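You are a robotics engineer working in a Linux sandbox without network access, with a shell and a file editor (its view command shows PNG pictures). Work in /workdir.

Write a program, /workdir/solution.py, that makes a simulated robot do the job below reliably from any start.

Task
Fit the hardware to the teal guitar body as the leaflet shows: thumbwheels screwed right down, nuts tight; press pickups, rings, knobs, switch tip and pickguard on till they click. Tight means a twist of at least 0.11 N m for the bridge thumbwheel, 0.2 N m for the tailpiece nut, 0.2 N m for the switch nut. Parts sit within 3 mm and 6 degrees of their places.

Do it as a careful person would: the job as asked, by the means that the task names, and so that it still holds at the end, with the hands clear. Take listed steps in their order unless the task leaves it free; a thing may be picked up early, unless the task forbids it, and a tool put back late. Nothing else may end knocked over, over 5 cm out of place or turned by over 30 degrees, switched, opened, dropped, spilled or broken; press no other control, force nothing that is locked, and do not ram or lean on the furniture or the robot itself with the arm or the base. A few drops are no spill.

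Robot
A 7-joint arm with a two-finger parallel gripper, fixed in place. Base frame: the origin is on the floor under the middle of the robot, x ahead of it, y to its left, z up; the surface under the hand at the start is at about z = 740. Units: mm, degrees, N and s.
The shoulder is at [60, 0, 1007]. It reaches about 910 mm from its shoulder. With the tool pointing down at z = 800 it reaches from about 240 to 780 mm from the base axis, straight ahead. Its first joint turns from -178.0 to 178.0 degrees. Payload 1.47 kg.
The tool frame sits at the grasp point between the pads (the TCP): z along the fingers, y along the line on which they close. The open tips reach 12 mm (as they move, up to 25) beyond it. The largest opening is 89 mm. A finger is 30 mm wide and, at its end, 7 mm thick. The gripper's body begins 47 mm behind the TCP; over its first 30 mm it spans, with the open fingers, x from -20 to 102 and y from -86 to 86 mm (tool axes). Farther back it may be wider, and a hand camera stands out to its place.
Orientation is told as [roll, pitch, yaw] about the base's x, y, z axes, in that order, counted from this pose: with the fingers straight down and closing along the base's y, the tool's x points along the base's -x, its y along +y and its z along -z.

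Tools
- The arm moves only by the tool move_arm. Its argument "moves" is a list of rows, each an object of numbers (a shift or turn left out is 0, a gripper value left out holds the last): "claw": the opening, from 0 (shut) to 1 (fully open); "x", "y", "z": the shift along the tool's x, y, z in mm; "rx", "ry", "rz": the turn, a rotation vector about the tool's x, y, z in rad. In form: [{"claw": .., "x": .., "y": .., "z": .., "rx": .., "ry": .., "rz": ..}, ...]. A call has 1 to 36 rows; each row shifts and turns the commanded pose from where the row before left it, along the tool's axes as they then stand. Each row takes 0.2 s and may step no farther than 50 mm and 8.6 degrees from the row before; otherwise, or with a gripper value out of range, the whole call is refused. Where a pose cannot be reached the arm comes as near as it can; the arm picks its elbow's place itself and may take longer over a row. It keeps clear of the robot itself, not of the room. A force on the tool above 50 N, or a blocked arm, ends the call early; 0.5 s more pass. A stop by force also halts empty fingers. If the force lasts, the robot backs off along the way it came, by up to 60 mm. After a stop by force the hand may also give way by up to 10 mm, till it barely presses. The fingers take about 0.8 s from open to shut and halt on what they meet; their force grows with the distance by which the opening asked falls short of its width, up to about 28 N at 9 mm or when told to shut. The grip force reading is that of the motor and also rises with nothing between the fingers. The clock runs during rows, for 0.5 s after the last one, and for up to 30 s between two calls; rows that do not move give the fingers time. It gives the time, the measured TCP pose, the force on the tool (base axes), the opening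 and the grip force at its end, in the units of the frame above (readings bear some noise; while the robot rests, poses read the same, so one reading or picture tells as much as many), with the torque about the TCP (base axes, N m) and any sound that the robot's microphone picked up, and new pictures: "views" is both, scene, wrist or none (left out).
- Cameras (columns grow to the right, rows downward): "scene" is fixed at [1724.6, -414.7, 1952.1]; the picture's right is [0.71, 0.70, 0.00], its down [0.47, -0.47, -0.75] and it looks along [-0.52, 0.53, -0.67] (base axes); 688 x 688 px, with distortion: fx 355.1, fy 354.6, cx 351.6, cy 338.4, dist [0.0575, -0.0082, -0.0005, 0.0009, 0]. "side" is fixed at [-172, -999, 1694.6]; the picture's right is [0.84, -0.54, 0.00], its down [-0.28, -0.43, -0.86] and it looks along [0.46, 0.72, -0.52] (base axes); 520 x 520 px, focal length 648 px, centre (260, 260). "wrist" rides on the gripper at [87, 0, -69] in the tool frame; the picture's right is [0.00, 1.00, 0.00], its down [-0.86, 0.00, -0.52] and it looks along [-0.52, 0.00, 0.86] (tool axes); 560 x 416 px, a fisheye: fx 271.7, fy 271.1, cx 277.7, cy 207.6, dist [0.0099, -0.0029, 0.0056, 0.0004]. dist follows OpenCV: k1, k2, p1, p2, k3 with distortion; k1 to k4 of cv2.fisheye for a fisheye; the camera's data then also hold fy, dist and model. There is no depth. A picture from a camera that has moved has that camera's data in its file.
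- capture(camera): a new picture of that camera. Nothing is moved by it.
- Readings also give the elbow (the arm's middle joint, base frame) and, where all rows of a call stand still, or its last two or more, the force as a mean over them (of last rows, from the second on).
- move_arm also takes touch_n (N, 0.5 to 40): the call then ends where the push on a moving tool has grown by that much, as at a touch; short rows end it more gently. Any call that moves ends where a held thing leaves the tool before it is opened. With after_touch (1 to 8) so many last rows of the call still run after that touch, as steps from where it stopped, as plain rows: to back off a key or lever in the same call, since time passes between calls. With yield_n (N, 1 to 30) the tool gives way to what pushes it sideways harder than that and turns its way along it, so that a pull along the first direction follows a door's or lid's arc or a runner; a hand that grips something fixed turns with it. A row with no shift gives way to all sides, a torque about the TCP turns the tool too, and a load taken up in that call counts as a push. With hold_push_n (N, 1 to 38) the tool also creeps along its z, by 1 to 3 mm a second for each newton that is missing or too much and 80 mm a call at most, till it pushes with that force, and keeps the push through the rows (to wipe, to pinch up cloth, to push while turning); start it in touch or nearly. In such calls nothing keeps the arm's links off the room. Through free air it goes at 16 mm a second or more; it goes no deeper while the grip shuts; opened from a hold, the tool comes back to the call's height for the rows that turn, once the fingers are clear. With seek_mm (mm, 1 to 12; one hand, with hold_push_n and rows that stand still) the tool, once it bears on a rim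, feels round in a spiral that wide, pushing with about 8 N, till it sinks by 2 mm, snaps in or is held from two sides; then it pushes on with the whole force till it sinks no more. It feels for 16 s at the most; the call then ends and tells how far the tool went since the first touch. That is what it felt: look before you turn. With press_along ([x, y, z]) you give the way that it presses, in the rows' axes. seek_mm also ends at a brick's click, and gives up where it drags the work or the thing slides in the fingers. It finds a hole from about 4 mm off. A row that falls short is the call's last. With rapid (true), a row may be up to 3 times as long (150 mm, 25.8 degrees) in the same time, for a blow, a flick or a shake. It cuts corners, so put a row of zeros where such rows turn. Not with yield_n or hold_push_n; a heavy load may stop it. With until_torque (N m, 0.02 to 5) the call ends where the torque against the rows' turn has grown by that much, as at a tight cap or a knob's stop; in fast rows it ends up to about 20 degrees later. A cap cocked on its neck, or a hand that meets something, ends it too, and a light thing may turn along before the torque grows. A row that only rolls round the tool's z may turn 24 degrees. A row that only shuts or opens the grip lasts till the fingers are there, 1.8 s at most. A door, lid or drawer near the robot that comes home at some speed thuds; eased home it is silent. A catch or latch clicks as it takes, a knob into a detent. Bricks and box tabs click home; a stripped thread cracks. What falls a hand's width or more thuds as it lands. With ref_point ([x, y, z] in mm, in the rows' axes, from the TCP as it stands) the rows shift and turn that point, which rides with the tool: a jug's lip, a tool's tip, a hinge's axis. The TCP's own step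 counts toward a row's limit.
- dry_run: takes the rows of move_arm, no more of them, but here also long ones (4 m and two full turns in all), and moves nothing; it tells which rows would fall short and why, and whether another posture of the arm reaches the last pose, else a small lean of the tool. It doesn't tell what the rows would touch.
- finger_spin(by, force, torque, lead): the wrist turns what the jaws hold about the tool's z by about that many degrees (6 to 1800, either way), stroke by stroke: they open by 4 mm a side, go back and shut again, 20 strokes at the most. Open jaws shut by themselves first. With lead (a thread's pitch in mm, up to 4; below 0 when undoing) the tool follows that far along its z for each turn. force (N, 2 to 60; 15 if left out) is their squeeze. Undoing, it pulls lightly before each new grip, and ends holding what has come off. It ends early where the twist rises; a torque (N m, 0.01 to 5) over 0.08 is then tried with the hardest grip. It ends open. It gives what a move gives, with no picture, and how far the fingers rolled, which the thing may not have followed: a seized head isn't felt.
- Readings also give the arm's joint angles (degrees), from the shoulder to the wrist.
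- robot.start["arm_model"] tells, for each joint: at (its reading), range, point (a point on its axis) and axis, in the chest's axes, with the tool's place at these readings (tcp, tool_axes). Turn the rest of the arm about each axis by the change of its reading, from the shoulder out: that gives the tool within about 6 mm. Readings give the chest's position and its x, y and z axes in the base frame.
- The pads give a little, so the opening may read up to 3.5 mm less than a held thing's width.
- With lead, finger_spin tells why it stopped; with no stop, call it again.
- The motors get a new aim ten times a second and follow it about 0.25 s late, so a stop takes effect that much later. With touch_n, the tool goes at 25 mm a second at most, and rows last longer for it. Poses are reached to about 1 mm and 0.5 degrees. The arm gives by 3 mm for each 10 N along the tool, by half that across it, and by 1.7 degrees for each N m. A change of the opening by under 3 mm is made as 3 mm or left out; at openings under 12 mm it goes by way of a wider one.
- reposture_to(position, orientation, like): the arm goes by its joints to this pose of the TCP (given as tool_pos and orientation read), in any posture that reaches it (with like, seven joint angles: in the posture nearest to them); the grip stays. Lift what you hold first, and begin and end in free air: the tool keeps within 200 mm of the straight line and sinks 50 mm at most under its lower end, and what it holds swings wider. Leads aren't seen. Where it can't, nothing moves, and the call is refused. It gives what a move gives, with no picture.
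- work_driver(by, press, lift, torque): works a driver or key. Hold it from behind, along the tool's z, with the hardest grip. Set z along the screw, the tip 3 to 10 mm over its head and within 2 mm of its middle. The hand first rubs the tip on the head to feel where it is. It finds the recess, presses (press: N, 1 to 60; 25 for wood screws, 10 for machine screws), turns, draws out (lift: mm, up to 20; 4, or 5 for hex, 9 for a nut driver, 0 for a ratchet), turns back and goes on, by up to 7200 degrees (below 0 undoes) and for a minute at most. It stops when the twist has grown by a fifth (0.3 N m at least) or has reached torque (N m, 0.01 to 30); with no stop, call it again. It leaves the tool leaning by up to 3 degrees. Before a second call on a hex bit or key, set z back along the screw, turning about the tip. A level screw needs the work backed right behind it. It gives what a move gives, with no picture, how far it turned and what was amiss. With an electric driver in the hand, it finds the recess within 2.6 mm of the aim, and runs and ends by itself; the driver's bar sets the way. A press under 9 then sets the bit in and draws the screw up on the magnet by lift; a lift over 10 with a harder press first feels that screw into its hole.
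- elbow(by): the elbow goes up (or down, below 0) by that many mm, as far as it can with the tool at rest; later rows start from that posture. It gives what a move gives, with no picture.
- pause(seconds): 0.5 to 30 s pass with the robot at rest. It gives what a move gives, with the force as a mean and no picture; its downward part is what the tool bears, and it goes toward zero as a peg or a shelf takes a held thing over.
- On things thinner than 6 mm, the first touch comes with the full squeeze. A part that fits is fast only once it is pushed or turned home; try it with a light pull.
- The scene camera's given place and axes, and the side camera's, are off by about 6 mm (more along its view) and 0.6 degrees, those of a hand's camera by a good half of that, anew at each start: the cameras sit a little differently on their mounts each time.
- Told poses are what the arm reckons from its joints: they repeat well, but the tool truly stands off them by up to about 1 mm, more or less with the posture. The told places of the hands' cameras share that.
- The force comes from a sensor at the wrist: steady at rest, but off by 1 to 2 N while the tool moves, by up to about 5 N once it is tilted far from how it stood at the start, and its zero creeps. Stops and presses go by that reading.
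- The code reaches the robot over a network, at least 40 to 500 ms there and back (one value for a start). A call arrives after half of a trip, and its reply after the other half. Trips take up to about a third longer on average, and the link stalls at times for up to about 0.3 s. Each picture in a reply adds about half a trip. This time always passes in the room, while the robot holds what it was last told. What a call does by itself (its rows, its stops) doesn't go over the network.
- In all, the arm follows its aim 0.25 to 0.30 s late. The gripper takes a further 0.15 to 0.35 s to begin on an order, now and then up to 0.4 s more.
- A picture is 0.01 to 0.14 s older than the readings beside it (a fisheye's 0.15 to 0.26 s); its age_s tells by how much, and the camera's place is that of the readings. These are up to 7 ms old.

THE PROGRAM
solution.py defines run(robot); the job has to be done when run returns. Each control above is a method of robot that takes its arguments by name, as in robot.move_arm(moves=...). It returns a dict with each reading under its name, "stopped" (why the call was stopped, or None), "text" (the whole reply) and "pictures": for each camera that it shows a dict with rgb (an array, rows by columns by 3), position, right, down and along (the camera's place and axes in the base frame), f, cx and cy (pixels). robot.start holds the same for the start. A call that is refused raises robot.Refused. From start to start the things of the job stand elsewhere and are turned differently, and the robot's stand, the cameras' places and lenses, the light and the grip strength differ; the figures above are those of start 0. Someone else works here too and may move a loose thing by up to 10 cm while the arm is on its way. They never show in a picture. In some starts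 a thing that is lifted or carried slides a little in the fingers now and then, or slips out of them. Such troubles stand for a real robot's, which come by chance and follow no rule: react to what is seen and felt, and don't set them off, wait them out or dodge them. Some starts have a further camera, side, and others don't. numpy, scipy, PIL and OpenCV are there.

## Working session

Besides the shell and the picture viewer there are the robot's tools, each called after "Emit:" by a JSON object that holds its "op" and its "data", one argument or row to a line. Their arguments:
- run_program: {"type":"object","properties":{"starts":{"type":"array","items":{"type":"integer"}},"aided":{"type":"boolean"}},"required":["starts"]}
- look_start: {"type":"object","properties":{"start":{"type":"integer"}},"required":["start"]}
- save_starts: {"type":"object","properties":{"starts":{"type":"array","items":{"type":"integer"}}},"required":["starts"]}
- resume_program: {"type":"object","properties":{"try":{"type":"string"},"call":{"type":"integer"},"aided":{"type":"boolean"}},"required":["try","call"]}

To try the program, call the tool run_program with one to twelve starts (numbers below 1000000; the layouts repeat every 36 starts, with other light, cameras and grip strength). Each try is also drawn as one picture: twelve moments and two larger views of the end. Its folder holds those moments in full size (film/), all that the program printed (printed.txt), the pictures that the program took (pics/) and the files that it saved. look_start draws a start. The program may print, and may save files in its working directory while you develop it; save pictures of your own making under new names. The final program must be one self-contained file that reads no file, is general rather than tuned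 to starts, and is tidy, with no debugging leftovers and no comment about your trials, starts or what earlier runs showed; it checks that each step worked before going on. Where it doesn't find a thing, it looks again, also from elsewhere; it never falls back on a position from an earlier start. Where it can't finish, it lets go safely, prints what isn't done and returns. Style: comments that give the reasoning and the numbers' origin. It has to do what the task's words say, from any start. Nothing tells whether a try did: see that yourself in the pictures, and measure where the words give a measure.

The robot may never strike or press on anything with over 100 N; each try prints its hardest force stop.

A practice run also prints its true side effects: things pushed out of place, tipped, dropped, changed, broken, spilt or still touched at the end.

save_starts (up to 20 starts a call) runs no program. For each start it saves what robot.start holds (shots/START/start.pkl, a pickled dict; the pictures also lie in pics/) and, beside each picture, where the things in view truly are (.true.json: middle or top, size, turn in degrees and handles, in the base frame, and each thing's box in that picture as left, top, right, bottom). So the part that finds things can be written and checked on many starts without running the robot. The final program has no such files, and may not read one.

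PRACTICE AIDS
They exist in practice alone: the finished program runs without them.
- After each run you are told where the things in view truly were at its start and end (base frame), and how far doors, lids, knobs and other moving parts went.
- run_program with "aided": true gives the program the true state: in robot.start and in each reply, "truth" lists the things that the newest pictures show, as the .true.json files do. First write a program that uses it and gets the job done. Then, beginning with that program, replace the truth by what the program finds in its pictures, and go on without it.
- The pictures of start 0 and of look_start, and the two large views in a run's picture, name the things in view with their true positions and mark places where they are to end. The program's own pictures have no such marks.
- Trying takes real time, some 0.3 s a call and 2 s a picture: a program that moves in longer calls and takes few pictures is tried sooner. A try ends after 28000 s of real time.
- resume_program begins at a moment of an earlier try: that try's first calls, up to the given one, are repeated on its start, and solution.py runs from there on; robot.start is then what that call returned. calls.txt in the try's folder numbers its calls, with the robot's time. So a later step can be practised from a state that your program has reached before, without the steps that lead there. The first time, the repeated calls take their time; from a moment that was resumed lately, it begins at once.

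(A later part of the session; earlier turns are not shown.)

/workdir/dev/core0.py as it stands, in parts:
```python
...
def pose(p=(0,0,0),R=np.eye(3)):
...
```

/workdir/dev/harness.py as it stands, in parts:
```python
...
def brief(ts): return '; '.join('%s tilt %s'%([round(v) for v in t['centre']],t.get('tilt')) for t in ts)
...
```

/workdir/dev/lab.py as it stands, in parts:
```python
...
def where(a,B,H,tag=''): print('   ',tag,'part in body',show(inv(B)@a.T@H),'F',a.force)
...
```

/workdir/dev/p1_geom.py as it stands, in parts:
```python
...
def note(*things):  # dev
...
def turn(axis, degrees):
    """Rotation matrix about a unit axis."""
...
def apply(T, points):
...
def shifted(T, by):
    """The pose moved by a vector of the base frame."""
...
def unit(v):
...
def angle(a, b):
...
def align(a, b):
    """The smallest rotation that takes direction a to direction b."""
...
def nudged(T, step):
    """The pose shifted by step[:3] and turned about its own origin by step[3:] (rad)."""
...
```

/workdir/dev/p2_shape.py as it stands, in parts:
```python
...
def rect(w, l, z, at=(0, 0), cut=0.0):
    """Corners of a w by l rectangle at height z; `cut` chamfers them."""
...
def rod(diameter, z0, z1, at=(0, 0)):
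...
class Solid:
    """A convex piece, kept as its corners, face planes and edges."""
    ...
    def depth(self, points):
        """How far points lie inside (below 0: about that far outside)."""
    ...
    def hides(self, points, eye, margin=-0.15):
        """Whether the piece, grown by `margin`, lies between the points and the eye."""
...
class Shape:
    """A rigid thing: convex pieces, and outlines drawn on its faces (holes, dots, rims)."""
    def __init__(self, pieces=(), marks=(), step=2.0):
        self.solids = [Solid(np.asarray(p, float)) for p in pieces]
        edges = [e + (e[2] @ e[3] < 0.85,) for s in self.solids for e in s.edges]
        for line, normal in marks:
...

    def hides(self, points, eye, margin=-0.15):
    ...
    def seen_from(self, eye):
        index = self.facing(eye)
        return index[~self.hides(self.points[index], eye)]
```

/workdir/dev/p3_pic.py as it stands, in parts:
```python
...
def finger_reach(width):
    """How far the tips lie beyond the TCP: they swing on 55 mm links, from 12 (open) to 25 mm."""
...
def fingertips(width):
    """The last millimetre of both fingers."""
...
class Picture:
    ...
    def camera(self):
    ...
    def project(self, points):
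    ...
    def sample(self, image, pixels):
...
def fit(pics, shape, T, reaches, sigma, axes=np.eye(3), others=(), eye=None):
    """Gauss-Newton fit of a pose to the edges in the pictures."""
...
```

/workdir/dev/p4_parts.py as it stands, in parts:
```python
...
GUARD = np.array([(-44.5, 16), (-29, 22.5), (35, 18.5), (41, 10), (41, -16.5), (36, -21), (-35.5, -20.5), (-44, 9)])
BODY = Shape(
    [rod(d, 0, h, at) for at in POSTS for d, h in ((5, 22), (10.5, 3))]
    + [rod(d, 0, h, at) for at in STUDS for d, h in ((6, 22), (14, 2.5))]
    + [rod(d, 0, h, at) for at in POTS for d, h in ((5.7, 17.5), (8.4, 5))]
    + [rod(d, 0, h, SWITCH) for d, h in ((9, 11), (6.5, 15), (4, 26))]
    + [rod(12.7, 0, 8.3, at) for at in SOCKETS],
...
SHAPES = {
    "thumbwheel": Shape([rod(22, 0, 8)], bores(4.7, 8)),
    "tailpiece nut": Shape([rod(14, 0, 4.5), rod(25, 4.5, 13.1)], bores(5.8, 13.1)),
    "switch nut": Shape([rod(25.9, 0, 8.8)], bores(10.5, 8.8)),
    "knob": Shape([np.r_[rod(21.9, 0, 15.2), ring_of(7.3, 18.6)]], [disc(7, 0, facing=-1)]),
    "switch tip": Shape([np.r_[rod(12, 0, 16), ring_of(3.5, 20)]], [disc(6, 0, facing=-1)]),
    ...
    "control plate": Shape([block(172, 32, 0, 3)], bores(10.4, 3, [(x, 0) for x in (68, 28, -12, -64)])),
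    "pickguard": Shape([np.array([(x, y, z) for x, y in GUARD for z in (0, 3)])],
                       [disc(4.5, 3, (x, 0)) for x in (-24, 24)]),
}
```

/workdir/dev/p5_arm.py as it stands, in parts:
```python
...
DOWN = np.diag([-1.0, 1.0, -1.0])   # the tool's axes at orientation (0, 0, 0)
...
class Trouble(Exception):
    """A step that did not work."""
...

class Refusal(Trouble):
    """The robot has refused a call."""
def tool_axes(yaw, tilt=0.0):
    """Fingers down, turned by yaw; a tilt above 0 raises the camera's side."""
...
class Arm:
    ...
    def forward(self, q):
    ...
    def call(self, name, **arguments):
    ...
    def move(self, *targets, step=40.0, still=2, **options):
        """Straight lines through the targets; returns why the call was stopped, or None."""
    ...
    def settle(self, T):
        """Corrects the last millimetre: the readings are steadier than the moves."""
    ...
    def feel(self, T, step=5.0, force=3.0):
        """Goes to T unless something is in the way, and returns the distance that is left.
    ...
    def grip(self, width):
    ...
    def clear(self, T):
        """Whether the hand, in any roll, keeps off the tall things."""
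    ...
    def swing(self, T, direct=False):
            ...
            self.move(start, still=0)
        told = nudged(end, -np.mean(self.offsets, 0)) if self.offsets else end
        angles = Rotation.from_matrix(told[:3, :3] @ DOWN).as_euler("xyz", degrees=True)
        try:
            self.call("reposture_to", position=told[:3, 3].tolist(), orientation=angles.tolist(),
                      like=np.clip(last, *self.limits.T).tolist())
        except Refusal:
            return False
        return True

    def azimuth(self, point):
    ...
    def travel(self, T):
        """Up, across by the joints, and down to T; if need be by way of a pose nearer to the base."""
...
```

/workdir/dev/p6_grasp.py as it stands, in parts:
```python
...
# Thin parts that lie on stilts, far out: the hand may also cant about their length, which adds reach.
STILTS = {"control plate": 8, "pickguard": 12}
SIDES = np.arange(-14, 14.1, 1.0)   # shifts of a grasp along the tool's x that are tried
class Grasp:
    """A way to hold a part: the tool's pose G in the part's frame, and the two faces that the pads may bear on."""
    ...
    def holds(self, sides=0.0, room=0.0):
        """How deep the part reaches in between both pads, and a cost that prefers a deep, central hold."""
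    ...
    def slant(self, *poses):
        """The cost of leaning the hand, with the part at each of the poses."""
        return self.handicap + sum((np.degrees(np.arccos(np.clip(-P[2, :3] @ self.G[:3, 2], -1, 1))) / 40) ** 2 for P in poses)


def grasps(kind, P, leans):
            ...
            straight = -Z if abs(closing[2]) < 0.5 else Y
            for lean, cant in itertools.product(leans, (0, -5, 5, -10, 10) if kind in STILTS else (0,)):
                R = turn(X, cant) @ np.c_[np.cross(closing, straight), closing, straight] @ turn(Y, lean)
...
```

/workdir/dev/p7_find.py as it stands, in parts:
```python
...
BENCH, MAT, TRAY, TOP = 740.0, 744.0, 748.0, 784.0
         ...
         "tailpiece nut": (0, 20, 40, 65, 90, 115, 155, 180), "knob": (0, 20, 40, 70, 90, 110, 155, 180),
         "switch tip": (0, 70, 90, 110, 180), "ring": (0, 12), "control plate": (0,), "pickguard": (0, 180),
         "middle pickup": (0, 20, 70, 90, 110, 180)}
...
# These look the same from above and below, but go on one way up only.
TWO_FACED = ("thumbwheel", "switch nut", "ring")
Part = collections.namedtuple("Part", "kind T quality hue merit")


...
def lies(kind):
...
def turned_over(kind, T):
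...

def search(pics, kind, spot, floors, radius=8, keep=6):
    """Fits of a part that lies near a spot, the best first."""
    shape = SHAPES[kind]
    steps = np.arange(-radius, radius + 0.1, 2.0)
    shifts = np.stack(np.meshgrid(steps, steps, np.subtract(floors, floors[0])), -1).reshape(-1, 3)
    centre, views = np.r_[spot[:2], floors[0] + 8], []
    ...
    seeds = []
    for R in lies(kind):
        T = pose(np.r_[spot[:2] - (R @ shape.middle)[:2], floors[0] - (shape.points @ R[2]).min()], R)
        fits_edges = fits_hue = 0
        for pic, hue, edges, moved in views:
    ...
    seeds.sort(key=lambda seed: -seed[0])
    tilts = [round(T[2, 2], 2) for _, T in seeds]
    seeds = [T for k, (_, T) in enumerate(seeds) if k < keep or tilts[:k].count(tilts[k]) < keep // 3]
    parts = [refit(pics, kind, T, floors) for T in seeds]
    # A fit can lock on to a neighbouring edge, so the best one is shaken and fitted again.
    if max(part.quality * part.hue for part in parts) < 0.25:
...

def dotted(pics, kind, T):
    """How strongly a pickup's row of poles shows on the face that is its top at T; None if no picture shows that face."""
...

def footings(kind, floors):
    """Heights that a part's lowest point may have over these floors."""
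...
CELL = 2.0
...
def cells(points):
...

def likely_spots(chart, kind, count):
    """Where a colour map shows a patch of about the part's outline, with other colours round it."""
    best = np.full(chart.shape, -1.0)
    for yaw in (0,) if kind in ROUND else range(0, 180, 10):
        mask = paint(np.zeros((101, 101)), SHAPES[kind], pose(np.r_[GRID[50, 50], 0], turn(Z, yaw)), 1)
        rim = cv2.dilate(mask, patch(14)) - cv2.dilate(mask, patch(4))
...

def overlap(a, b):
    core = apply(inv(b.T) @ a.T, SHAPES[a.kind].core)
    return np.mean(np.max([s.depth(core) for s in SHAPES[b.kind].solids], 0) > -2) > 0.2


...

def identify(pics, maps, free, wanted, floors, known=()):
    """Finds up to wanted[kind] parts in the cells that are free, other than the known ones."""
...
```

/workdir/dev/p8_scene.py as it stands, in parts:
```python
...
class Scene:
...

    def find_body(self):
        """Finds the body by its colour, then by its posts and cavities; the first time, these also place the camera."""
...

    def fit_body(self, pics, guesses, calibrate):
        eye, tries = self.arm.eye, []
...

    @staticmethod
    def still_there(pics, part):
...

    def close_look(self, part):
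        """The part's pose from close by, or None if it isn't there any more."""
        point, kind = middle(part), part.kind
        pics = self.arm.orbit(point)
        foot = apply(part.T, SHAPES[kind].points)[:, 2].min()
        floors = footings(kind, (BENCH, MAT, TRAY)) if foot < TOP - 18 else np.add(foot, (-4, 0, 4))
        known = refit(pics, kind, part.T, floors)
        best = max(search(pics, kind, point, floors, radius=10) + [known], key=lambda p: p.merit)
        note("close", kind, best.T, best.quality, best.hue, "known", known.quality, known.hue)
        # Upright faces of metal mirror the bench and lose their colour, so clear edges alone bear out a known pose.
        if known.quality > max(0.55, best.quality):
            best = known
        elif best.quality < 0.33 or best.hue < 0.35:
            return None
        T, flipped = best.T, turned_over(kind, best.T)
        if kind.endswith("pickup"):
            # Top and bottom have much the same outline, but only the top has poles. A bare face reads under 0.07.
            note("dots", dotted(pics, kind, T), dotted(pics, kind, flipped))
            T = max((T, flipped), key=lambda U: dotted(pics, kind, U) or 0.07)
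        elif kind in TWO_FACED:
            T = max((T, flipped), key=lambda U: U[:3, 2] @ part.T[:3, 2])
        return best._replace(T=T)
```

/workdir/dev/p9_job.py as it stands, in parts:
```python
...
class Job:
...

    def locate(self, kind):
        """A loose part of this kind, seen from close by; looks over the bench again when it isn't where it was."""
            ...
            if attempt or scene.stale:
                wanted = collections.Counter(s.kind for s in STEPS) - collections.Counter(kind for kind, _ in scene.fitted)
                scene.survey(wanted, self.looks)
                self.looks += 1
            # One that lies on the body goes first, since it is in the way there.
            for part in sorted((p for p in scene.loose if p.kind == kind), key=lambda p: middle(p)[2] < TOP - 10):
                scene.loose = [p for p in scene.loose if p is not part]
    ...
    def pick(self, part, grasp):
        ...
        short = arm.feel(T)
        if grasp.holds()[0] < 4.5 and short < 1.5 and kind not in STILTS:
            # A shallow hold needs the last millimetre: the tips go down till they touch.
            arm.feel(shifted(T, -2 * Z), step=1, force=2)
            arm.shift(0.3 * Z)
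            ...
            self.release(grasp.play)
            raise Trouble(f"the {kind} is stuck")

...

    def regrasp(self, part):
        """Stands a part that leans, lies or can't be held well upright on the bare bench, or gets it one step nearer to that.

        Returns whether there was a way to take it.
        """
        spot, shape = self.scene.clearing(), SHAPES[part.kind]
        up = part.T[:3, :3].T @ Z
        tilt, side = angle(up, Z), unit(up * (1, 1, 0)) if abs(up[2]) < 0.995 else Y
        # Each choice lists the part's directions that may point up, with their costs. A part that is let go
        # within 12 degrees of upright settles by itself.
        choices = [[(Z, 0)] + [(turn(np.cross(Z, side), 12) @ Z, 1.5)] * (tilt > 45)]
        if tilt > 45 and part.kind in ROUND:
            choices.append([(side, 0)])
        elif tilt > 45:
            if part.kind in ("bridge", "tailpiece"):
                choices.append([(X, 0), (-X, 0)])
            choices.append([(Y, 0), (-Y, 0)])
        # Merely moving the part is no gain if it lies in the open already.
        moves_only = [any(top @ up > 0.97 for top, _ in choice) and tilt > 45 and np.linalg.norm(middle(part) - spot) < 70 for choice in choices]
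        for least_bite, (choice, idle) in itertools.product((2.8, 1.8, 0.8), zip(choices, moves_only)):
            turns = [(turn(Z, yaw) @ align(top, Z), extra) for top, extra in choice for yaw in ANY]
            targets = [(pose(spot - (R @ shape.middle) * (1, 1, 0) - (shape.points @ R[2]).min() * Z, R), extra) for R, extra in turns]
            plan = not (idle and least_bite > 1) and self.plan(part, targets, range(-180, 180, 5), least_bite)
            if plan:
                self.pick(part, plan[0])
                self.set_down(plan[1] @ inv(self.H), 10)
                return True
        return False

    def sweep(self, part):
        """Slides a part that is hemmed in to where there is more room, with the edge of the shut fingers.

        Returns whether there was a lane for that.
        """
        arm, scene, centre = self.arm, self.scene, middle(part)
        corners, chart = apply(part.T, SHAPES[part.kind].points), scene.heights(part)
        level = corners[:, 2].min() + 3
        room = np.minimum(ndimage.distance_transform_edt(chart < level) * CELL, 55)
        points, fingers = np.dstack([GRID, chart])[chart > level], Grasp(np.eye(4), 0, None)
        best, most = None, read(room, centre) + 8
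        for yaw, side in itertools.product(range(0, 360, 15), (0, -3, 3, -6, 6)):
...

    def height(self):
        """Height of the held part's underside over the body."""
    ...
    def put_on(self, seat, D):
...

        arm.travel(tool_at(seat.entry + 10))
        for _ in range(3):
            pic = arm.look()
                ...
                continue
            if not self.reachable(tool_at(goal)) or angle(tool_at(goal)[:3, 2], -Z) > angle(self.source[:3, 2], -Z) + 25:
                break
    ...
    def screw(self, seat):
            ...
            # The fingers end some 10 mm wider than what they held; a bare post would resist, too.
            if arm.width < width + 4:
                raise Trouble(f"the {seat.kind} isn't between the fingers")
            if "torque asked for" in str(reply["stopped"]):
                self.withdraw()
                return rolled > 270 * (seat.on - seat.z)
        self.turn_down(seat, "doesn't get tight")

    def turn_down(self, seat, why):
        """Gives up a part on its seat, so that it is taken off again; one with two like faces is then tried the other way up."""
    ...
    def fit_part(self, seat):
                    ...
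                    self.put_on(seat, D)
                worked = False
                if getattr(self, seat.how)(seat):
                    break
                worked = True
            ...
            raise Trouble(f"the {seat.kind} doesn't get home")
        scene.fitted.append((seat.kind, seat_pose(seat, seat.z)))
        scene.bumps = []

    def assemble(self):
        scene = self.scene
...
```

```bash
cd /workdir/dev; python - <<'E'
def sub(f,a,b):
    s=open(f).read(); assert s.count(a)==1,(f,a[:60],s.count(a)); open(f,'w').write(s.replace(a,b))
# --- shapes
sub('p2_shape.py',"""        self.solids = [Solid(np.asarray(p, float)) for p in pieces]
""","""        self.solids, self.marks = [Solid(np.asarray(p, float)) for p in pieces], marks
""")
sub('p2_shape.py',"""        return index[~self.hides(self.points[index], eye)]
""","""        return index[~self.hides(self.points[index], eye)]


def joined(placed):
    \"\"\"One shape made of several, given as (shape, pose).\"\"\"
    return Shape([apply(T, solid.corners) for shape, T in placed for solid in shape.solids],
                 [(apply(T, line), T[:3, :3] @ normal) for shape, T in placed for line, normal in shape.marks])
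""")
sub('p4_parts.py',"""Shape([np.array([(x, y, z) for x, y in GUARD for z in (0, 3)])],
                       [disc""","""Shape([np.array([(x, y, z) for x, y in GUARD for z in (0, 3)])] + [rod(4.5, -7.7, 0, (x, 0)) for x in (-24, 24)],
                       [disc""")
sub('p6_grasp.py','"pickguard": 12}','"pickguard": 4.5}')
sub('p6_grasp.py','(0, -5, 5, -10, 10) if','(0, -5, 5, -10, 10, -13, 13) if')
# --- finding
sub('p7_find.py','"pickguard": (0, 180),','"pickguard": (0, -20, 20, 180),')
sub('p7_find.py','''TWO_FACED = ("thumbwheel", "switch nut", "ring")''','''TWO_FACED = ("thumbwheel", "switch nut")''')
sub('p7_find.py','''def search(pics, kind, spot, floors, radius=8, keep=6):
    """Fits of a part that lies near a spot, the best first."""
    shape = SHAPES[kind]
    steps = np.arange(-radius, radius + 0.1, 2.0)
''','''def search(pics, kind, spot, floors, radius=8, keep=6, slopes=(0,)):
    """Fits of a part that lies near a spot, the best first. A slope raises one end and lowers the other."""
    shape = SHAPES[kind]
    steps = np.arange(-radius, radius + 0.1, 2.0 if radius < 12 else 3.0)
''')
sub('p7_find.py','''    for R in lies(kind):
        T = pose(np.r_[spot[:2] - (R @ shape.middle)[:2], floors[0] - (shape.points @ R[2]).min()], R)
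''','''    for level, slope in itertools.product(lies(kind), slopes):
        R = turn(np.cross(Z, level[:, 0]), slope) @ level
        T = pose(np.r_[spot[:2], floors[0] - ((shape.points - shape.middle) @ level[2]).min()] - R @ shape.middle, R)
''')
sub('p7_find.py','''    parts = [refit(pics, kind, T, floors) for T in seeds]
''','''    floors = (BENCH, max(floors)) if any(slopes) else floors
    parts = [refit(pics, kind, T, floors) for T in seeds]
''')
sub('p7_find.py','''    tilts = [round(T[2, 2], 2) for _, T in seeds]
''','''    tilts = [round(T[2, 2], 1 if any(slopes) else 2) for _, T in seeds]
''')
s=open('p7_find.py').read(); a=s.index('def dotted('); b=s.index('def footings(')
s=s[:a]+'''def poles(pics, kind, T):
    """How strongly a pickup's row of poles shows on the face that is its top at T, in each picture of that face."""
    for pic, y, z in itertools.product(pics, (0,) if kind == "middle pickup" else (-9, 9), (26.6, 27.1, 27.6, 28.1, 28.6)):
        row = apply(T, [(x, y, z) for x in range(-30, 31, 5)])
        if unit(pic.camera[:3, 3] - row[6]) @ T[:3, 2] > 0.15:
            light = pic.sample(pic.tint, pic.project(row))[:, 2]
            yield abs(np.median(light[1::2] - (light[:-1:2] + light[2::2]) / 2))


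def screw_heads(pics, T):
    """How much darker than the frame a ring's corners are on the face that is its top at T, in each picture of that face."""
    for pic, corner in itertools.product(pics, rect(76.7, 44.8, 8.5)):
        points = apply(T, np.r_[corner + rect(1.4, 1.4, 0), [corner, corner * (0.83, 1, 1), corner * (1, 0.71, 1)]])
        pixels = pic.project(points)
        if unit(pic.camera[:3, 3] - points[0]) @ T[:3, 2] > 0.3 and pic.clear(points, pixels).all():
            light = pic.sample(pic.tint, pixels)[:, 2]
            yield light[5:].mean() - light[:5].min()


def right_way_up(pics, kind, T):
    """Of the two poses in which a pickup or ring fills the same space, the one whose top bears the marks.

    A face that no picture shows counts as just between bare and marked.
    """
    def marked(U):
        if kind == "ring":
            return np.median(list(screw_heads(pics, U)) or 0.23)
        return max(poles(pics, kind, U), default=0.07)

    note("marks", marked(T), marked(turned_over(kind, T)))
    return max((T, turned_over(kind, T)), key=marked)


'''+s[b:]
a=s.index('def identify(')
s=s[:a]+'''def identify(pics, maps, free, wanted, floors, known, slopes=(0,)):
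    """Finds up to wanted[kind] parts in the cells that are free, other than the known ones."""
    parts = []
    for kinds in ROUNDS:
        rivals = []
        for kind in (k for k in kinds if wanted.get(k)):
            for spot in likely_spots(maps[COLOURS[kind]] * free, kind, wanted[kind] + (7 if kind in ROUND else 4)):
                views = best_views(pics, np.r_[spot, floors[-1]])
                if len(views) > 1:
                    rivals.append(search(views, kind, spot, footings(kind, floors), 18 if any(slopes) else 8, 3, slopes)[0])
        for part in sorted(rivals, key=lambda part: -part.merit * part.quality ** 2):
            if (part.quality > LIKELY and part.hue > 0.4 and sum(p.kind == part.kind for p in parts) < wanted[part.kind]
                    and not any(overlap(part, p) or overlap(p, part) for p in [*parts, *known])):
                parts.append(part)
                free = without(free, [part])
    return parts
'''
s=s.replace('''def likely_spots(''','''def without(area, parts):
    """An area's map less the ground that the parts cover."""
    covered = np.zeros(area.shape)
    for part in parts:
        paint(covered, SHAPES[part.kind], part.T, 1)
    return area * (1 - cv2.dilate(covered, patch(4)))


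def likely_spots(''')
s=s.replace('''Part = collections.namedtuple("Part", "kind T quality hue merit")
''','''SLOPES = (-27, -18, -9, 0, 9, 18, 27)
Part = collections.namedtuple("Part", "kind T quality hue merit")
LIKELY, SURE = 0.42, 0.55
''')
open('p7_find.py','w').write(s)
E
sed -n '/def survey/,/def still_there/p' p8_scene.py | head -5; python - <<'E'
import sys; sys.path.insert(0,'/workdir/dev')
from replay import *
# compound body against bare body, single pictures
for run in RUNS[:12:2]:
    rs=[r for r in recs(run) if r['what']=='close' and r['result'] and middle(Part(*r['result']))[2]>783 and len(r['before']['fitted'])>8]
    for r in rs[::max(1,len(rs)//3)][:3]:
        st=r['before']; pics=pictures(run,r); B=st['B']; t=time.time(); C=joined([(BODY,np.eye(4))]+[(SHAPES[k],D) for k,D in st['fitted']]); t1=time.time()-t
        oth=[(SHAPES[k],B@D) for k,D in st['fitted']]; sg=(3,3,.05,.05,.05,.5); out=[]
        for ps in (pics[:1],pics[1:2],pics):
            a=fit(ps,BODY,B,(6,4,3,2,2),sg,others=oth); t=time.time(); b=fit(ps,C,B,(6,4,3,2,2),sg); t2=time.time()-t; c=fit(ps,C,shifted(B,(8,7,0)),(6,4,3,2,2),sg)
            out.append('%.2f %.2f d %s off %.2f'%(a.quality,b.quality,(apply(b.T,(-94,0,0))-apply(a.T,(-94,0,0)))[:2].round(1),c.quality))
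        print(run[-3:],len(st['fitted']),' | '.join(out),'t %.2f %.2f'%(t1,t2))
E
```

```text
    def survey(self, wanted, look_number=0):
        """Pictures of the whole bench from above, and the wanted parts in them; each new look is from elsewhere."""
        arm, pics = self.arm, []
        dx, dy = [(0, 0), (40, -50), (-40, 50)][look_number % 3]
        for x, y in ((430, -330), (630, -330), (430, 0), (575, 0), (430, 330), (630, 330)):
470 9 0.57 0.59 d [0.1 0.2] off 0.19 | 0.56 0.56 d [-0.2 -0.1] off 0.19 | 0.55 0.53 d [ 0. -0.] off 0.19 t 0.15 0.36
470 10 0.51 0.59 d [-0.4 -0.1] off 0.18 | 0.63 0.54 d [0.  0.1] off 0.23 | 0.56 0.54 d [-0.1 -0.2] off 0.20 t 0.16 0.38
470 15 0.35 0.63 d [-0.6  0. ] off 0.23 | 0.47 0.57 d [-0.2 -0.3] off 0.25 | 0.40 0.55 d [-0.3 -0.3] off 0.25 t 0.19 0.54
473 10 0.51 0.67 d [-0.3 -0.3] off 0.23 | 0.54 0.66 d [-0.3 -0.2] off 0.29 | 0.53 0.67 d [-0.3 -0.2] off 0.27 t 0.15 0.31
476 11 0.63 0.53 d [-0.3 -0.6] off 0.26 | 0.60 0.55 d [-0.3 -0.3] off 0.26 | 0.54 0.53 d [-0.2 -0.4] off 0.25 t 0.19 0.56
476 14 0.44 0.51 d [ 0.2 -0.8] off 0.26 | 0.43 0.50 d [ 0.  -1.1] off 0.25 | 0.45 0.51 d [-0.1 -0.9] off 0.24 t 0.22 0.63
476 14 0.44 0.51 d [-0.2 -1.2] off 0.26 | 0.49 0.50 d [ 0.1 -1.1] off 0.26 | 0.47 0.52 d [-0.1 -0.9] off 0.24 t 0.25 0.64
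478 9 0.61 0.53 d [0.2 0.1] off 0.28 | 0.54 0.56 d [-0.4  0.2] off 0.24 | 0.58 0.57 d [0.3 0.2] off 0.23 t 0.19 0.50
478 12 0.64 0.60 d [0.2 0.1] off 0.22 | 0.55 0.68 d [0.4 0.5] off 0.23 | 0.51 0.61 d [0.4 0.2] off 0.22 t 0.20 0.67
478 13 0.48 0.61 d [-0.1  0.2] off 0.21 | 0.53 0.63 d [0.1 0.3] off 0.23 | 0.50 0.60 d [-0.1  0.2] off 0.22 t 0.22 0.67
497 9 0.67 0.68 d [0.5 0.6] off 0.22 | 0.67 0.68 d [0.2 0.2] off 0.22 | 0.63 0.63 d [0.4 0.2] off 0.21 t 0.18 0.44
497 10 0.73 0.69 d [-0.2  0.1] off 0.26 | 0.67 0.65 d [0.2 0.1] off 0.26 | 0.65 0.65 d [-0. -0.] off 0.24 t 0.20 0.46
497 11 0.66 0.72 d [0.1 0.1] off 0.24 | 0.61 0.69 d [-0.2 -0.2] off 0.28 | 0.63 0.69 d [-0.  -0.1] off 0.28 t 0.23 0.37
```

```bash
cd /workdir/dev; python - <<'E'
def sub(f,a,b):
    s=open(f).read(); assert s.count(a)==1,(f,a[:60],s.count(a)); open(f,'w').write(s.replace(a,b))
s=open('p8_scene.py').read()
a=s.index('    def fit_body('); b=s.index('    @staticmethod')
s=s[:a]+'''    def whole(self):
        """The body with all that is fitted to it, as one shape."""
        return joined([(BODY, np.eye(4))] + [(SHAPES[kind], D) for kind, D in self.fitted])

    def fit_body(self, pics, guesses, calibrate):
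        eye, shape, tries = self.arm.eye, self.whole(), []
        for B, shift in itertools.product([B for B in guesses if B is not None], [(0, 0, 0), *rect(10, 10, 0)]):
            if calibrate:
                eye.mount = MOUNT
            found = fit(pics, shape, shifted(B, shift), (14, 10, 8, 6, 4, 3, 2, 2), (20, 20, 0.2, 0.3, 0.3, 10),
                        eye=eye if calibrate else None)
            tries.append((found, eye.mount))
        found, eye.mount = max(tries, key=lambda t: t[0].quality)
        note("body", found.T, found.quality, eye.mount)
        if found.quality > LIKELY:
            self.B = found.T
        return found.quality > LIKELY

    def follow_body(self, pics, others=()):
        """The body lies loose: checks that it is still there, and takes up small shifts.

        With its parts it matches to 0.5 or better, and to under 0.3 when it has moved. As these have play,
        the body's own posts and cavities have the last word on its pose.
        """
        sigma = (3, 3, 0.05, 0.05, 0.05, 0.5)
        found = fit(pics, self.whole(), self.B, (6, 4, 3), sigma, others=others)
        found = fit(pics, self.whole(), found.T, (2,), sigma, others=others)
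        note("follow", inv(self.B) @ found.T, found.quality)
        if found.quality > 0.37:
            self.B = fit(pics, BODY, found.T, (3, 2, 2), sigma, others=self.assembly() + list(others)).T
        return found.quality > 0.37

    def survey(self, wanted, look_number=0):
        """Pictures of the whole bench from above, and the wanted parts in them; each new look is from elsewhere."""
        arm, pics = self.arm, []
        dx, dy = [(0, 0), (40, -50), (-40, 50)][look_number % 3]
        for x, y in ((430, -330), (630, -330), (430, 0), (575, 0), (430, 330), (630, 330)):
            pics += arm.orbit(np.array((x + dx * (x < 500), self.B[1, 3] + y + dy * np.sign(y), BENCH + 5)), 215)
        if not self.follow_body(pics[6:12]):
            self.find_body()
        maps, _ = mosaic(pics, TRAY + 4, set(COLOURS.values()) | {"wood", "teal", "felt"})
        raised, bulky, free = zones(maps)
        self.chart_land(raised, bulky)
        # Beyond the trays stand a box and a tray of leads, one of which has a plug just like the switch tip.
        x, y = np.moveaxis(GRID - self.B[:2, 3], -1, 0)
        inside = np.abs(y) < np.where(x < -160, 590, 480)
        top = cv2.dilate(outline_map(np.zeros(x.shape), self.B, 1), patch(24))
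        near = inside * np.maximum(free, np.maximum(top, self.land == MAT))
        # What still lies as it was last seen is kept: a close look has told more of it than these pictures do.
        self.loose = [part for part in self.loose if self.still_there(pics, part)]
        self.stale, doubtful = False, []
        # What has slipped out of the hand may also lie on the mat, on the body or in a cavity, or across posts and
        # fitted parts; a long part may lean on any of these.
        for area, floors, slopes in ((inside * free, (BENCH, MAT, TRAY), (0,)), (self.land == MAT, (MAT,), (0,)),
                                     (top, np.add(TOP, (-12, 0, 4)), (0,)), (top, np.add(TOP, (10, 16, 22)), (0,)),
                                     (near, np.add(TOP, (-7, 0, 7, 14)), SLOPES), (near, np.add(TOP, (-35, -28, -21, -14)), SLOPES)):
            missing = wanted - collections.Counter(part.kind for part in self.loose)
            missing = {kind: count for kind, count in missing.items() if not (any(slopes) and kind in ROUND)}
            if missing:
                known = self.placed() + self.loose
                maps, _ = mosaic(pics, np.median(floors) + 7, {COLOURS[kind] for kind in missing})
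                area = without(area, [part for part in known if part.kind in missing or floors[0] < TRAY])
                for part in identify(pics, maps, area, missing, floors, known, slopes):
                    (self.loose if part.quality > SURE else doubtful).append(part)
        # A doubtful match is worth a close look as long as its kind is wanted.
        missing = wanted - collections.Counter(part.kind for part in self.loose)
        for part in sorted(doubtful, key=lambda part: -part.quality):
            if part.kind in missing and not clashes(part, self.loose):
                self.loose.append(part)
        note("survey", *[f"\\n    {p.kind} {middle(p).round().tolist()} tilt {angle(p.T[:3, 2], Z):.0f} q {p.quality:.2f} {p.hue:.2f}" for p in self.loose], "missing", dict(wanted - collections.Counter(p.kind for p in self.loose)))

'''+s[b:]
s=s.replace('''    def find_body(self):''','''    def placed(self):
        return [Part(kind, self.B @ D, 1, 1, 1) for kind, D in self.fitted]

    def find_body(self):''')
a=s.index('    def close_look(')
s=s[:a]+'''    def close_look(self, part):
        """The part's pose from close by, or None if it isn't there any more."""
        point, kind = middle(part), part.kind
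        pics = self.arm.orbit(point)
        slope = 90 - angle(part.T[:3, 0], Z) if kind not in ROUND else 0
        if 6 < abs(slope) < 45:
            level = align(part.T[:3, 0], part.T[:3, 0] * (1, 1, 0)) @ part.T[:3, :3]
            floors = point[2] + ((SHAPES[kind].points - SHAPES[kind].middle) @ level[2]).min() + np.array((-5, 0, 5))
            known = refit(pics, kind, part.T)
            found = search(pics, kind, point, floors, 21, slopes=(-slope, 0, slope))
        else:
            foot = apply(part.T, SHAPES[kind].points)[:, 2].min()
            floors = footings(kind, (BENCH, MAT, TRAY)) if foot < TRAY + 12 else np.add(foot, (-4, 0, 4))
            known = refit(pics, kind, part.T, floors)
            found = search(pics, kind, point, floors, 10)
        placed = self.placed()
        best = max([p for p in found if not clashes(p, placed)] + [known], key=lambda p: p.merit)
        note("close", kind, best.T, best.quality, best.hue, "known", known.quality, known.hue)
        # Metal that mirrors the bench or lies in deep shade loses its colour, so clear edges alone bear out a known pose.
        sound = [p for p in (best, known) if p.quality > LIKELY and p.hue > 0.35 or p is known and p.quality > SURE]
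        if not sound:
            return None
        best = max(sound, key=lambda p: p.quality) if known.quality > SURE else sound[0]
        if kind.endswith(("pickup", "ring")):
            return best._replace(T=right_way_up(pics, kind, best.T))
        if kind in TWO_FACED:
            return best._replace(T=max((best.T, turned_over(kind, best.T)), key=lambda T: T[:3, 2] @ part.T[:3, 2]))
        return best
'''
open('p8_scene.py','w').write(s)
sub('p7_find.py','''def overlap(a, b):
    core = apply(inv(b.T) @ a.T, SHAPES[a.kind].core)
    return np.mean(np.max([s.depth(core) for s in SHAPES[b.kind].solids], 0) > -2) > 0.2
''','''def clashes(part, others):
    """Whether a fifth of the part lies in or right at one of the others, or the other way round."""
    def within(a, b):
        core = apply(inv(b.T) @ a.T, SHAPES[a.kind].core)
        return np.mean(np.max([s.depth(core) for s in SHAPES[b.kind].solids], 0) > -1) > 0.2

    return any(within(part, other) or within(other, part) for other in others)
''')
sub('p7_find.py',"not any(overlap(part, p) or overlap(p, part) for p in [*parts, *known])):","not clashes(part, parts + known)):")
E
cat > resurvey.py <<'E'
"runs the survey again on recorded pictures"
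from evs import *
class FakeArm:
    def __init__(s,pics): s.p=list(pics); s.eye=pics[0].eye
    def orbit(s,*a): out,s.p=s.p[:3],s.p[3:]; return out
def scene_of(r,pics):
    sc=Scene(FakeArm(pics)); b=r['before']; sc.B=r.get('after',b)['B']; sc.fitted=list(b['fitted']); sc.loose=[Part(*p) for p in b['loose']]; sc.find_body=lambda:None
    return sc
def again(run,r,fresh=False):
    sc=scene_of(r,pictures(run,r)); t=time.time()
    if fresh: sc.loose=[]
    else: sc.loose=[p for p in sc.loose if p.kind!=r['kind']]
    wanted=collections.Counter(r['wanted'])
    if not fresh: wanted=collections.Counter(p.kind for p in sc.loose)+collections.Counter({r['kind']:wanted[r['kind']]})
    sc.survey(wanted)
    return sc,time.time()-t
if __name__=='__main__':
    for c in sys.argv[1:]:
        k,n=c.split(':'); run='021_start'+k; r=[r for r in recs(run) if r['what']=='survey' and r['n']==int(n)][0]
        sc,t=again(run,r); kind=r['kind']
        print(c,kind,'%.0fs'%t,'truth',brief([t for t in r['truth'] if t['name']==NAMES.get(kind,kind)]),'||',*[f"{middle(p).round().astype(int).tolist()} t{angle(p.T[:3,2],Z):.0f} q{p.quality:.2f} h{p.hue:.2f};" for p in sc.loose if p.kind==kind],flush=True)
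E
(python resurvey.py 468:2870 469:230 469:4591 469:4744 470:2116 470:2727 473:5247 475:447 475:3520 476:2163 > /tmp/o1 2>&1 &
python resurvey.py 476:2230 476:2751 478:237 478:3447 488:2656 497:4395 497:5974 501:1625 501:1736 > /tmp/o2 2>&1; wait); cat /tmp/o1 /tmp/o2 | sed 's/, /,/g' | cut -c1-260
```

```text
468:2870 knob 14s truth [518,116,800] tilt 0; [528,202,793] tilt 0 || [528,202,794] t4 q0.68 h0.75;
469:230 thumbwheel 10s truth [395,-39,744] tilt 0; [590,-58,776] tilt 0 || [396,-39,744] t7 q0.81 h0.98; [591,-57,776] t10 q0.71 h0.85;
469:4591 control plate 36s truth [578,136,778] tilt 19 || [578,136,779] t20 q0.76 h0.99;
469:4744 control plate 43s truth [595,143,776] tilt 18 || [595,143,777] t19 q0.76 h0.99;
470:2116 switch nut 11s truth [490,10,788] tilt 0 || [490,9,789] t6 q0.66 h0.90;
470:2727 switch tip 5s truth [566,47,790] tilt 90 || [564,46,792] t82 q0.62 h0.69;
473:5247 switch nut 52s truth [485,-22,788] tilt 180 || [485,-23,789] t2 q0.83 h0.98;
475:447 tailpiece 29s truth [688,147,778] tilt 25 || [688,147,778] t27 q0.69 h0.98;
475:3520 switch tip 8s truth [541,-74,791] tilt 104 || [542,-75,791] t103 q0.70 h0.79;
476:2163 control plate 10s truth [545,138,785] tilt 0 || [545,136,787] t1 q0.80 h0.98;
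476:2230 control plate 11s truth [543,128,785] tilt 0 || [543,127,787] t2 q0.78 h0.96;
476:2751 knob 14s truth [517,126,800] tilt 0; [555,92,798] tilt 90 || [655,41,758] t106 q0.43 h0.96;
478:237 thumbwheel 10s truth [618,118,788] tilt 0; [576,54,794] tilt 0 || [619,118,789] t2 q0.67 h0.96;
478:3447 knob 12s truth [491,3,793] tilt 0 || [492,4,794] t7 q0.66 h0.94;
488:2656 knob 14s truth [528,56,801] tilt 0; [471,114,753] tilt 0 ||
497:4395 switch nut 10s truth [513,59,791] tilt 180 || [513,59,791] t7 q0.76 h1.00;
497:5974 pickguard 66s truth  || [515,-93,776] t43 q0.55 h0.82;
501:1625 control plate 37s truth [580,114,788] tilt 26 || [585,128,781] t27 q0.68 h0.90;
501:1736 control plate 36s truth [600,111,788] tilt 27 || [601,110,788] t27 q0.68 h0.96;
```

```bash
cd /workdir/dev; cat > /tmp/a.py <<'E'
from resurvey import *
ims=[]
for k,n,p in (('476',2751,(555,92,798)),('488',2656,(471,114,753))):
    run='021_start'+k; r=[r for r in recs(run) if r['what']=='survey' and r['n']==n][0]; pics=pictures(run,r); p=np.array(p,float)
    v=best_views(pics,p); fl=np.add(TOP,(-12,0,4)) if p[2]>780 else (MAT,)
    f=search(v,'knob',p,fl,8,3)[0]; print(k,middle(f).round(),f.quality,f.hue,angle(f.T[:3,2],Z))
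    ims+=[crop(x,p,45,240,[('knob',f.T)] if i==0 else []) for i,x in enumerate(v[:3])]
    m,_=mosaic(pics,np.median(fl)+7,{'plain'}); c=np.round(cells(p)).astype(int); ch=m['plain'][c[1]-30:c[1]+30,c[0]-30:c[0]+30]
    ims.append(cv2.resize(cv2.cvtColor((ch*255).astype(np.uint8),cv2.COLOR_GRAY2BGR),(240,240)))
sheet(ims,'k',4)
E
python - < /tmp/a.py
```

```text
476 [556.  91. 799.] 0.6196437388885815 0.95270467 86.10398496147913
488 [471. 114. 754.] 0.6581592911444587 0.59982544 7.106065413039677
```

View /workdir/v/k.png

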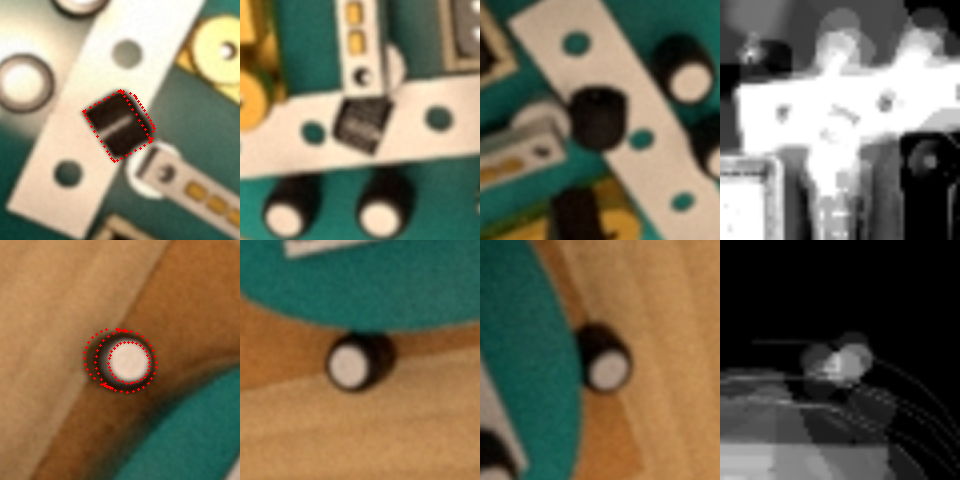

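```bash
cd /workdir/dev; python - <<'E'
def sub(f,a,b):
    s=open(f).read(); assert s.count(a)==1,(f,a[:60],s.count(a)); open(f,'w').write(s.replace(a,b))
sub('p7_find.py','''def likely_spots(chart, kind, count):
    """Where a colour map shows a patch of about the part's outline, with other colours round it."""
    best = np.full(chart.shape, -1.0)
    for yaw in (0,) if kind in ROUND else range(0, 180, 10):
''','''def likely_spots(maps, area, kind, count):
    """Where the maps show a patch of the part's colour and about its outline, with other colours round it."""
    best, charts = np.full(area.shape, -1.0), [maps[COLOURS[kind]] * area]
    if COLOURS[kind] == "plain":
        charts.append(charts[0] - maps["pale"] * area)   # a black part may lie on a pale one
    for chart, yaw in itertools.product(charts, (0,) if kind in ROUND else range(0, 180, 10)):
''')
sub('p7_find.py','likely_spots(maps[COLOURS[kind]] * free, kind,','likely_spots(maps, free, kind,')
sub('p8_scene.py','{COLOURS[kind] for kind in missing})','{"pale", *(COLOURS[kind] for kind in missing)})')
sub('p8_scene.py','''        top = cv2.dilate(outline_map(np.zeros(x.shape), self.B, 1), patch(24))
        near = inside * np.maximum(free, np.maximum(top, self.land == MAT))
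''','''        body = outline_map(np.zeros(x.shape), self.B, 1)
        top, mat = cv2.dilate(body, patch(24)), cv2.dilate(1.0 * (self.land == MAT), patch(30)) * (1 - body)
        near = inside * np.max([free, top, mat], 0)
''')
sub('p8_scene.py','(self.land == MAT, (MAT,), (0,))','(mat, (BENCH, MAT), (0,))')
sub('p8_scene.py','''        found = fit(pics, self.whole(), self.B, (6, 4, 3), sigma, others=others)
        found = fit(pics, self.whole(), found.T, (2,), sigma, others=others)
''','''        found = fit(pics, self.whole(), self.B, (6, 4, 3, 2, 2), sigma, others=others)
''')
# --- arm
sub('p5_arm.py','''        told = nudged(end, -np.mean(self.offsets, 0)) if self.offsets else end
        angles = Rotation.from_matrix(told[:3, :3] @ DOWN).as_euler("xyz", degrees=True)
        try:
            self.call("reposture_to", position=told[:3, 3].tolist(), orientation=angles.tolist(),
                      like=np.clip(last, *self.limits.T).tolist())
        except Refusal:
            return False
        return True
''','''        # The robot refuses a way that bulges by over 200 mm, so a wide one may have to be gone in three legs.
        return self.reposture(end, last) or all(self.reposture(self.forward(q)[0], q) for q in np.linspace(self.q, last, 4)[1:3]) and self.reposture(end, last)

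    def reposture(self, T, q):
        """Goes to T in the posture nearest to q; returns whether the robot found a way."""
        told = nudged(T, -np.mean(self.offsets, 0)) if self.offsets else T
        angles = Rotation.from_matrix(told[:3, :3] @ DOWN).as_euler("xyz", degrees=True)
        try:
            self.call("reposture_to", position=told[:3, 3].tolist(), orientation=angles.tolist(),
                      like=np.clip(q, *self.limits.T).tolist())
        except Refusal:
            return False
        return True
''')
sub('p5_arm.py','''class Refusal(Trouble):''','''class Stuck(Trouble):
    """A part doesn't come up under a light pull."""


class Refusal(Trouble):''')
# --- grasp
sub('p6_grasp.py','''        return self.handicap + sum((np.degrees(np.arccos(np.clip(-P[2, :3] @ self.G[:3, 2], -1, 1))) / 40) ** 2 for P in poses)
''','''        leans = [np.degrees(np.arccos(np.clip(-P[2, :3] @ self.G[:3, 2], -1, 1))) for P in poses]
        return self.handicap + sum((lean / 40) ** 2 if lean < 77 else np.inf for lean in leans)
''')
# --- job
f='p9_job.py'
sub(f,'''        if grasp.holds()[0] < 4.5 and short < 1.5 and kind not in STILTS:
            # A shallow hold needs the last millimetre: the tips go down till they touch.
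''','''        floor = grasp.room(shifted(part.T, -2 * Z), self.scene.obstacles(middle(part), part), grasp.play)[len(SIDES) // 2] < 0
        if grasp.holds()[0] < 4.5 and short < 1.5 and floor:
            # A shallow hold on a floor needs the last millimetre: the tips go down till they touch.
''')
sub(f,'raise Trouble(f"the {kind} is stuck")','raise Stuck(f"the {kind} is stuck")')
s=open(f).read(); a=s.index('    def regrasp('); b=s.index('    def height(')
s=s[:a]+'''    def regrasp(self, part):
        """Stands a part that leans, lies or can't be held well upright on the bare bench, or gets it one step nearer to that.

        Returns whether there was a way to take it.
        """
        kind, spot, shape = part.kind, self.scene.clearing(), SHAPES[part.kind]
        up = part.T[:3, :3].T @ Z
        tilt, side = angle(up, Z), unit(up * (1, 1, 0)) if abs(up[2]) < 0.995 else Y
        # Each choice lists the part's directions that may point up, with their costs. A part that is let go
        # within 12 degrees of upright settles by itself.
        choices = [[(Z, 0)] + [(turn(np.cross(Z, side), 12) @ Z, 1.5)] * (tilt > 45)]
        if tilt > 45 and kind in ROUND:
            choices.append([(turn(Z, a) @ side, 0) for a in (ANY if tilt > 160 else (0,))])
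        elif tilt > 45:
            if not kind.endswith("pickup"):
                # One move turns a part by 120 degrees at most. A slim one that is set on one end past the plumb falls the rest.
                choices[0] += [(turn(Y, a) @ Z, abs(a) / 10) for a in (-70, -55, -35, 35, 55, 70)]
            if kind in ("bridge", "tailpiece"):
                choices.append([(X, 0), (-X, 0)])
            if kind not in STILTS:
                choices.append([(Y, 0), (-Y, 0)])
        # Merely moving the part is no gain if it lies in the open already.
        moves_only = [any(top @ up > 0.97 for top, _ in choice) and tilt > 45 and np.linalg.norm(middle(part) - spot) < 70 for choice in choices]
        for least_bite, (choice, idle) in itertools.product((2.8, 1.8, 0.8), zip(choices, moves_only)):
            turns = [(turn(Z, yaw) @ align(top, Z), extra) for top, extra in choice for yaw in ANY]
            targets = [(pose(spot - (R @ shape.middle) * (1, 1, 0) + (drop - (shape.points @ R[2]).min()) * Z, R), extra + drop / 2)
                       for R, extra in turns for drop in ((0, 4) if kind in STILTS else (0,))]
            plan = not (idle and least_bite > 1) and self.plan(part, targets, range(-180, 180, 5), least_bite)
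            if plan:
                self.pick(part, plan[0])
                self.set_down(plan[1] @ inv(self.H), 10)
                if choice is choices[0]:
                    T = self.scene.loose[0].T
                    self.scene.loose[0] = part._replace(T=flat(T, shape.points[(shape.points @ T[2, :3]).argmin()]))
                return True
        return False

    def slide(self, part, least_gain):
        """Slides a part that is hemmed in to where there is more room: the shut fingers push it, or press on it and drag it.

        Returns whether there was a lane for that which gains enough room (mm).
        """
        arm, scene, centre = self.arm, self.scene, middle(part)
        corners, chart = apply(part.T, SHAPES[part.kind].points), scene.heights(part)
        level, top = corners[:, 2].min() + 3, corners[:, 2].max()
        room = np.minimum(ndimage.distance_transform_edt(chart < level) * CELL, 55)
        points, fingers = np.dstack([GRID, chart])[chart > level], Grasp(np.eye(4), 0, None)
        points = points[np.abs(points[:, :2] - centre[:2]).max(1) < 420]
        summit = corners[corners[:, 2] > top - 1.5].mean(0) - centre
        # A drag takes a part with a level top along; one that lies or leans may only roll or rock.
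        doubt = 0 if abs(part.T[2, 2]) > 0.97 else 6
        best, most = None, read(room, centre) + least_gain
        for yaw, side, sense in itertools.product(range(0, 360, 15), (0, -3, 3, -6, 6), (1, -1)):
            # The camera trails or leads, whichever the wrist allows. The fingers are 30 mm wide: for a push they
            # come down 4 mm behind the part, for a drag on its top or 9 mm ahead of that.
            R = tool_axes(yaw)
            way = sense * R[:, 0]
            reach = (corners - centre) @ way
            for z, offset, cost in ((level, (reach.min() - 19) * way, 2), (top, summit, doubt), (top, summit + 9 * way, doubt + 1)):
                start = np.r_[(centre + offset + side * R[:, 1])[:2], z + finger_reach(0)]
                for length in (0, *range(14, 300 if z == level else 100, 14)):
                    T, there = pose(start + length * way, R), centre + (length - 4 * (z == level)) * way
                    # It may step down from a tray or the plate, but not off the body or into a cavity.
                    if (not 330 < there[0] < 780 or length and not level - 13 < read(chart, there + reach.max() * way) < level
                            or fingers.room(T, points[np.abs(points[:, :2] - T[:2, 3]).max(1) < 160], 0)[len(SIDES) // 2] < 0):
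                        break
                    gain = read(room, there) - length / 20 - abs(side) / 3 - cost
                    if length and gain > most and self.reachable(T) and self.reachable(pose(start, R)):
                        best, most = (pose(start, R), length * way, z == top), gain
        note("slide", part.kind, most - read(room, centre), *(best or ()))
        if best is None:
            return False
        start, way, drag = best
        arm.grip(0)
        arm.travel(shifted(start, 25 * Z))
        if arm.feel(shifted(start, -3 * drag * Z), step=2, force=2) > 2 + 4 * drag:
            scene.bumps.append((fingertips(0), arm.T))
            raise Trouble(f"the fingers don't get at the {part.kind}")
        if drag:
            arm.shift(-1.2 * Z)   # some 4 N
        arm.feel(shifted(arm.T, way), step=4, force=6)
        moved = (arm.T[:3, 3] - start[:3, 3]) * (1, 1, 0)
        back = 0 if drag else -3.5 * unit(moved)
        scene.loose[0] = part._replace(T=shifted(part.T, moved + back))
        arm.move(shifted(arm.T, back + 0 * Z), shifted(arm.T, back + 25 * Z), step=10)
        return True

    def make_room(self, part):
        """For a part that can't be taken: slides it into the open, or moves a neighbour away, or at least shifts it."""
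        scene, core = self.scene, apply(part.T, SHAPES[part.kind].core)
        if self.slide(part, 6):
            return
        for other in scene.loose[1:]:
            if other.kind not in STILTS and cdist(core, apply(other.T, SHAPES[other.kind].core)).min() < 25:
                scene.loose = [other] + [p for p in scene.loose if p is not other]
                if self.regrasp(self.locate(other.kind)):
                    return
        scene.loose.sort(key=lambda p: p is not part)
        if not self.slide(part, -15):
            # A new look may tell the pose better, and another part of the kind may go first.
            scene.loose, scene.bumps = sorted(scene.loose, key=lambda p: p is part), []
            raise Trouble(f"the {part.kind} can't be taken as it lies")

    def fetch(self, seat):
        """Takes the part for a seat, held so that it can go on; returns the pose on the body to bring it to."""
        shape, thin = SHAPES[seat.kind], seat.kind in STILTS
        for attempt in range(6):
            part, B = self.locate(seat.kind), self.scene.B
            upright = flat(part.T, shape.middle)
            # A fit tells heights to about 2 mm, so a lesser slope is taken for none.
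            level = np.abs(apply(upright, shape.points) - apply(part.T, shape.points))[:, 2].max() < 2.2
            if level:
                part = self.scene.loose[0] = part._replace(T=upright)
            if level or thin and part.T[2, 2] > 0.85:
                # A thin part may be let go a little above its place, once it is on its posts.
                drops = range(0, 9 if seat.how == "lay" else 5, 2) if thin else (0,)
                z = seat.z if seat.how == "press" else seat.on
                targets = [(B @ seat_pose(seat, z + drop, yaw), drop / 4) for yaw in seat.yaws for drop in drops]
                plan = self.plan(part, targets, range(-55, 56, 5) if thin else (0,), 0.8 if thin else 1.5 if attempt else 2.8)
                if plan:
                    self.pick(part, plan[0])
                    return inv(B) @ plan[1]
            if not self.regrasp(part):
                self.make_room(part)
        raise Trouble(f"the {seat.kind} doesn't come to stand upright")

'''+s[b:]
open(f,'w').write(s)
sub(f,'''        arm.travel(tool_at(seat.entry + 10))
        for _ in range(3):''','''        planned = tool_at(seat.entry + 10)
        arm.travel(planned)
        for _ in range(3):''')
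sub(f,'angle(tool_at(goal)[:3, 2], -Z) > angle(self.source[:3, 2], -Z) + 25:','angle(tool_at(goal)[:3, 2], planned[:3, 2]) > 25:')
sub(f,'''            if arm.width < width + 4:
                raise''','''            if arm.width < width + 4:
                arm.grip(width + 8)
                raise''')
sub(f,'''                return rolled > 270 * (seat.on - seat.z)
''','''                return rolled > 270 * (seat.on - seat.z)
            # On a part that doesn't bite, the hand creeps up by 2 mm a call.
            arm.settle(pose(T[:3, 3], align(arm.T[:3, 2], T[:3, 2]) @ arm.T[:3, :3]))
''')
sub(f,'''                worked = False
                scene.stale |= isinstance(trouble, Slip) or attempt >= 2
''','''                # A part that has slipped onto its seat may have caught there: what then resists a pull is fast.
                self.brought |= isinstance(trouble, Stuck)
                worked = isinstance(trouble, Stuck) and seat.how == "press"
                scene.stale |= isinstance(trouble, Slip) or attempt >= 2
''')
sub(f,'''        scene.fitted.append((seat.kind, seat_pose(seat, seat.z)))
        scene.bumps = []
''','''        scene.fitted.append((seat.kind, seat_pose(seat, seat.z)))
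        wanted, home = self.wanted(), scene.placed()[-1:]
        scene.loose, scene.bumps = [p for p in scene.loose if p.kind in wanted and not clashes(p, home)], []
''')
sub(f,'''                wanted = collections.Counter(s.kind for s in STEPS) - collections.Counter(kind for kind, _ in scene.fitted)
                scene.survey(wanted, self.looks)''','''                scene.survey(self.wanted(), self.looks)''')
sub(f,'''    def locate(self, kind):''','''    def wanted(self):
        return collections.Counter(seat.kind for seat in STEPS) - collections.Counter(kind for kind, _ in self.scene.fitted)

    def locate(self, kind):''')
sub(f,'key=lambda p: middle(p)[2] < TOP - 10):','key=lambda p: middle(p)[2] < TOP - 10 or p.quality < SURE):')
E
(python resurvey.py 476:2751 468:2870 470:2116 > /tmp/o1 2>&1 &
python resurvey.py 488:2656 473:5247 478:3447 > /tmp/o2 2>&1; wait); cat /tmp/o1 /tmp/o2 | sed 's/, /,/g' | cut -c1-260
```

```text
476:2751 knob 15s truth [517,126,800] tilt 0; [555,92,798] tilt 90 ||
468:2870 knob 13s truth [518,116,800] tilt 0; [528,202,793] tilt 0 || [528,202,794] t4 q0.68 h0.75;
470:2116 switch nut 10s truth [490,10,788] tilt 0 || [490,9,789] t6 q0.66 h0.90;
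488:2656 knob 8s truth [528,56,801] tilt 0; [471,114,753] tilt 0 || [471,114,754] t7 q0.66 h0.60;
473:5247 switch nut 52s truth [485,-22,788] tilt 180 || [485,-23,789] t2 q0.83 h0.98;
478:3447 knob 12s truth [491,3,793] tilt 0 || [492,4,794] t7 q0.66 h0.94;
```

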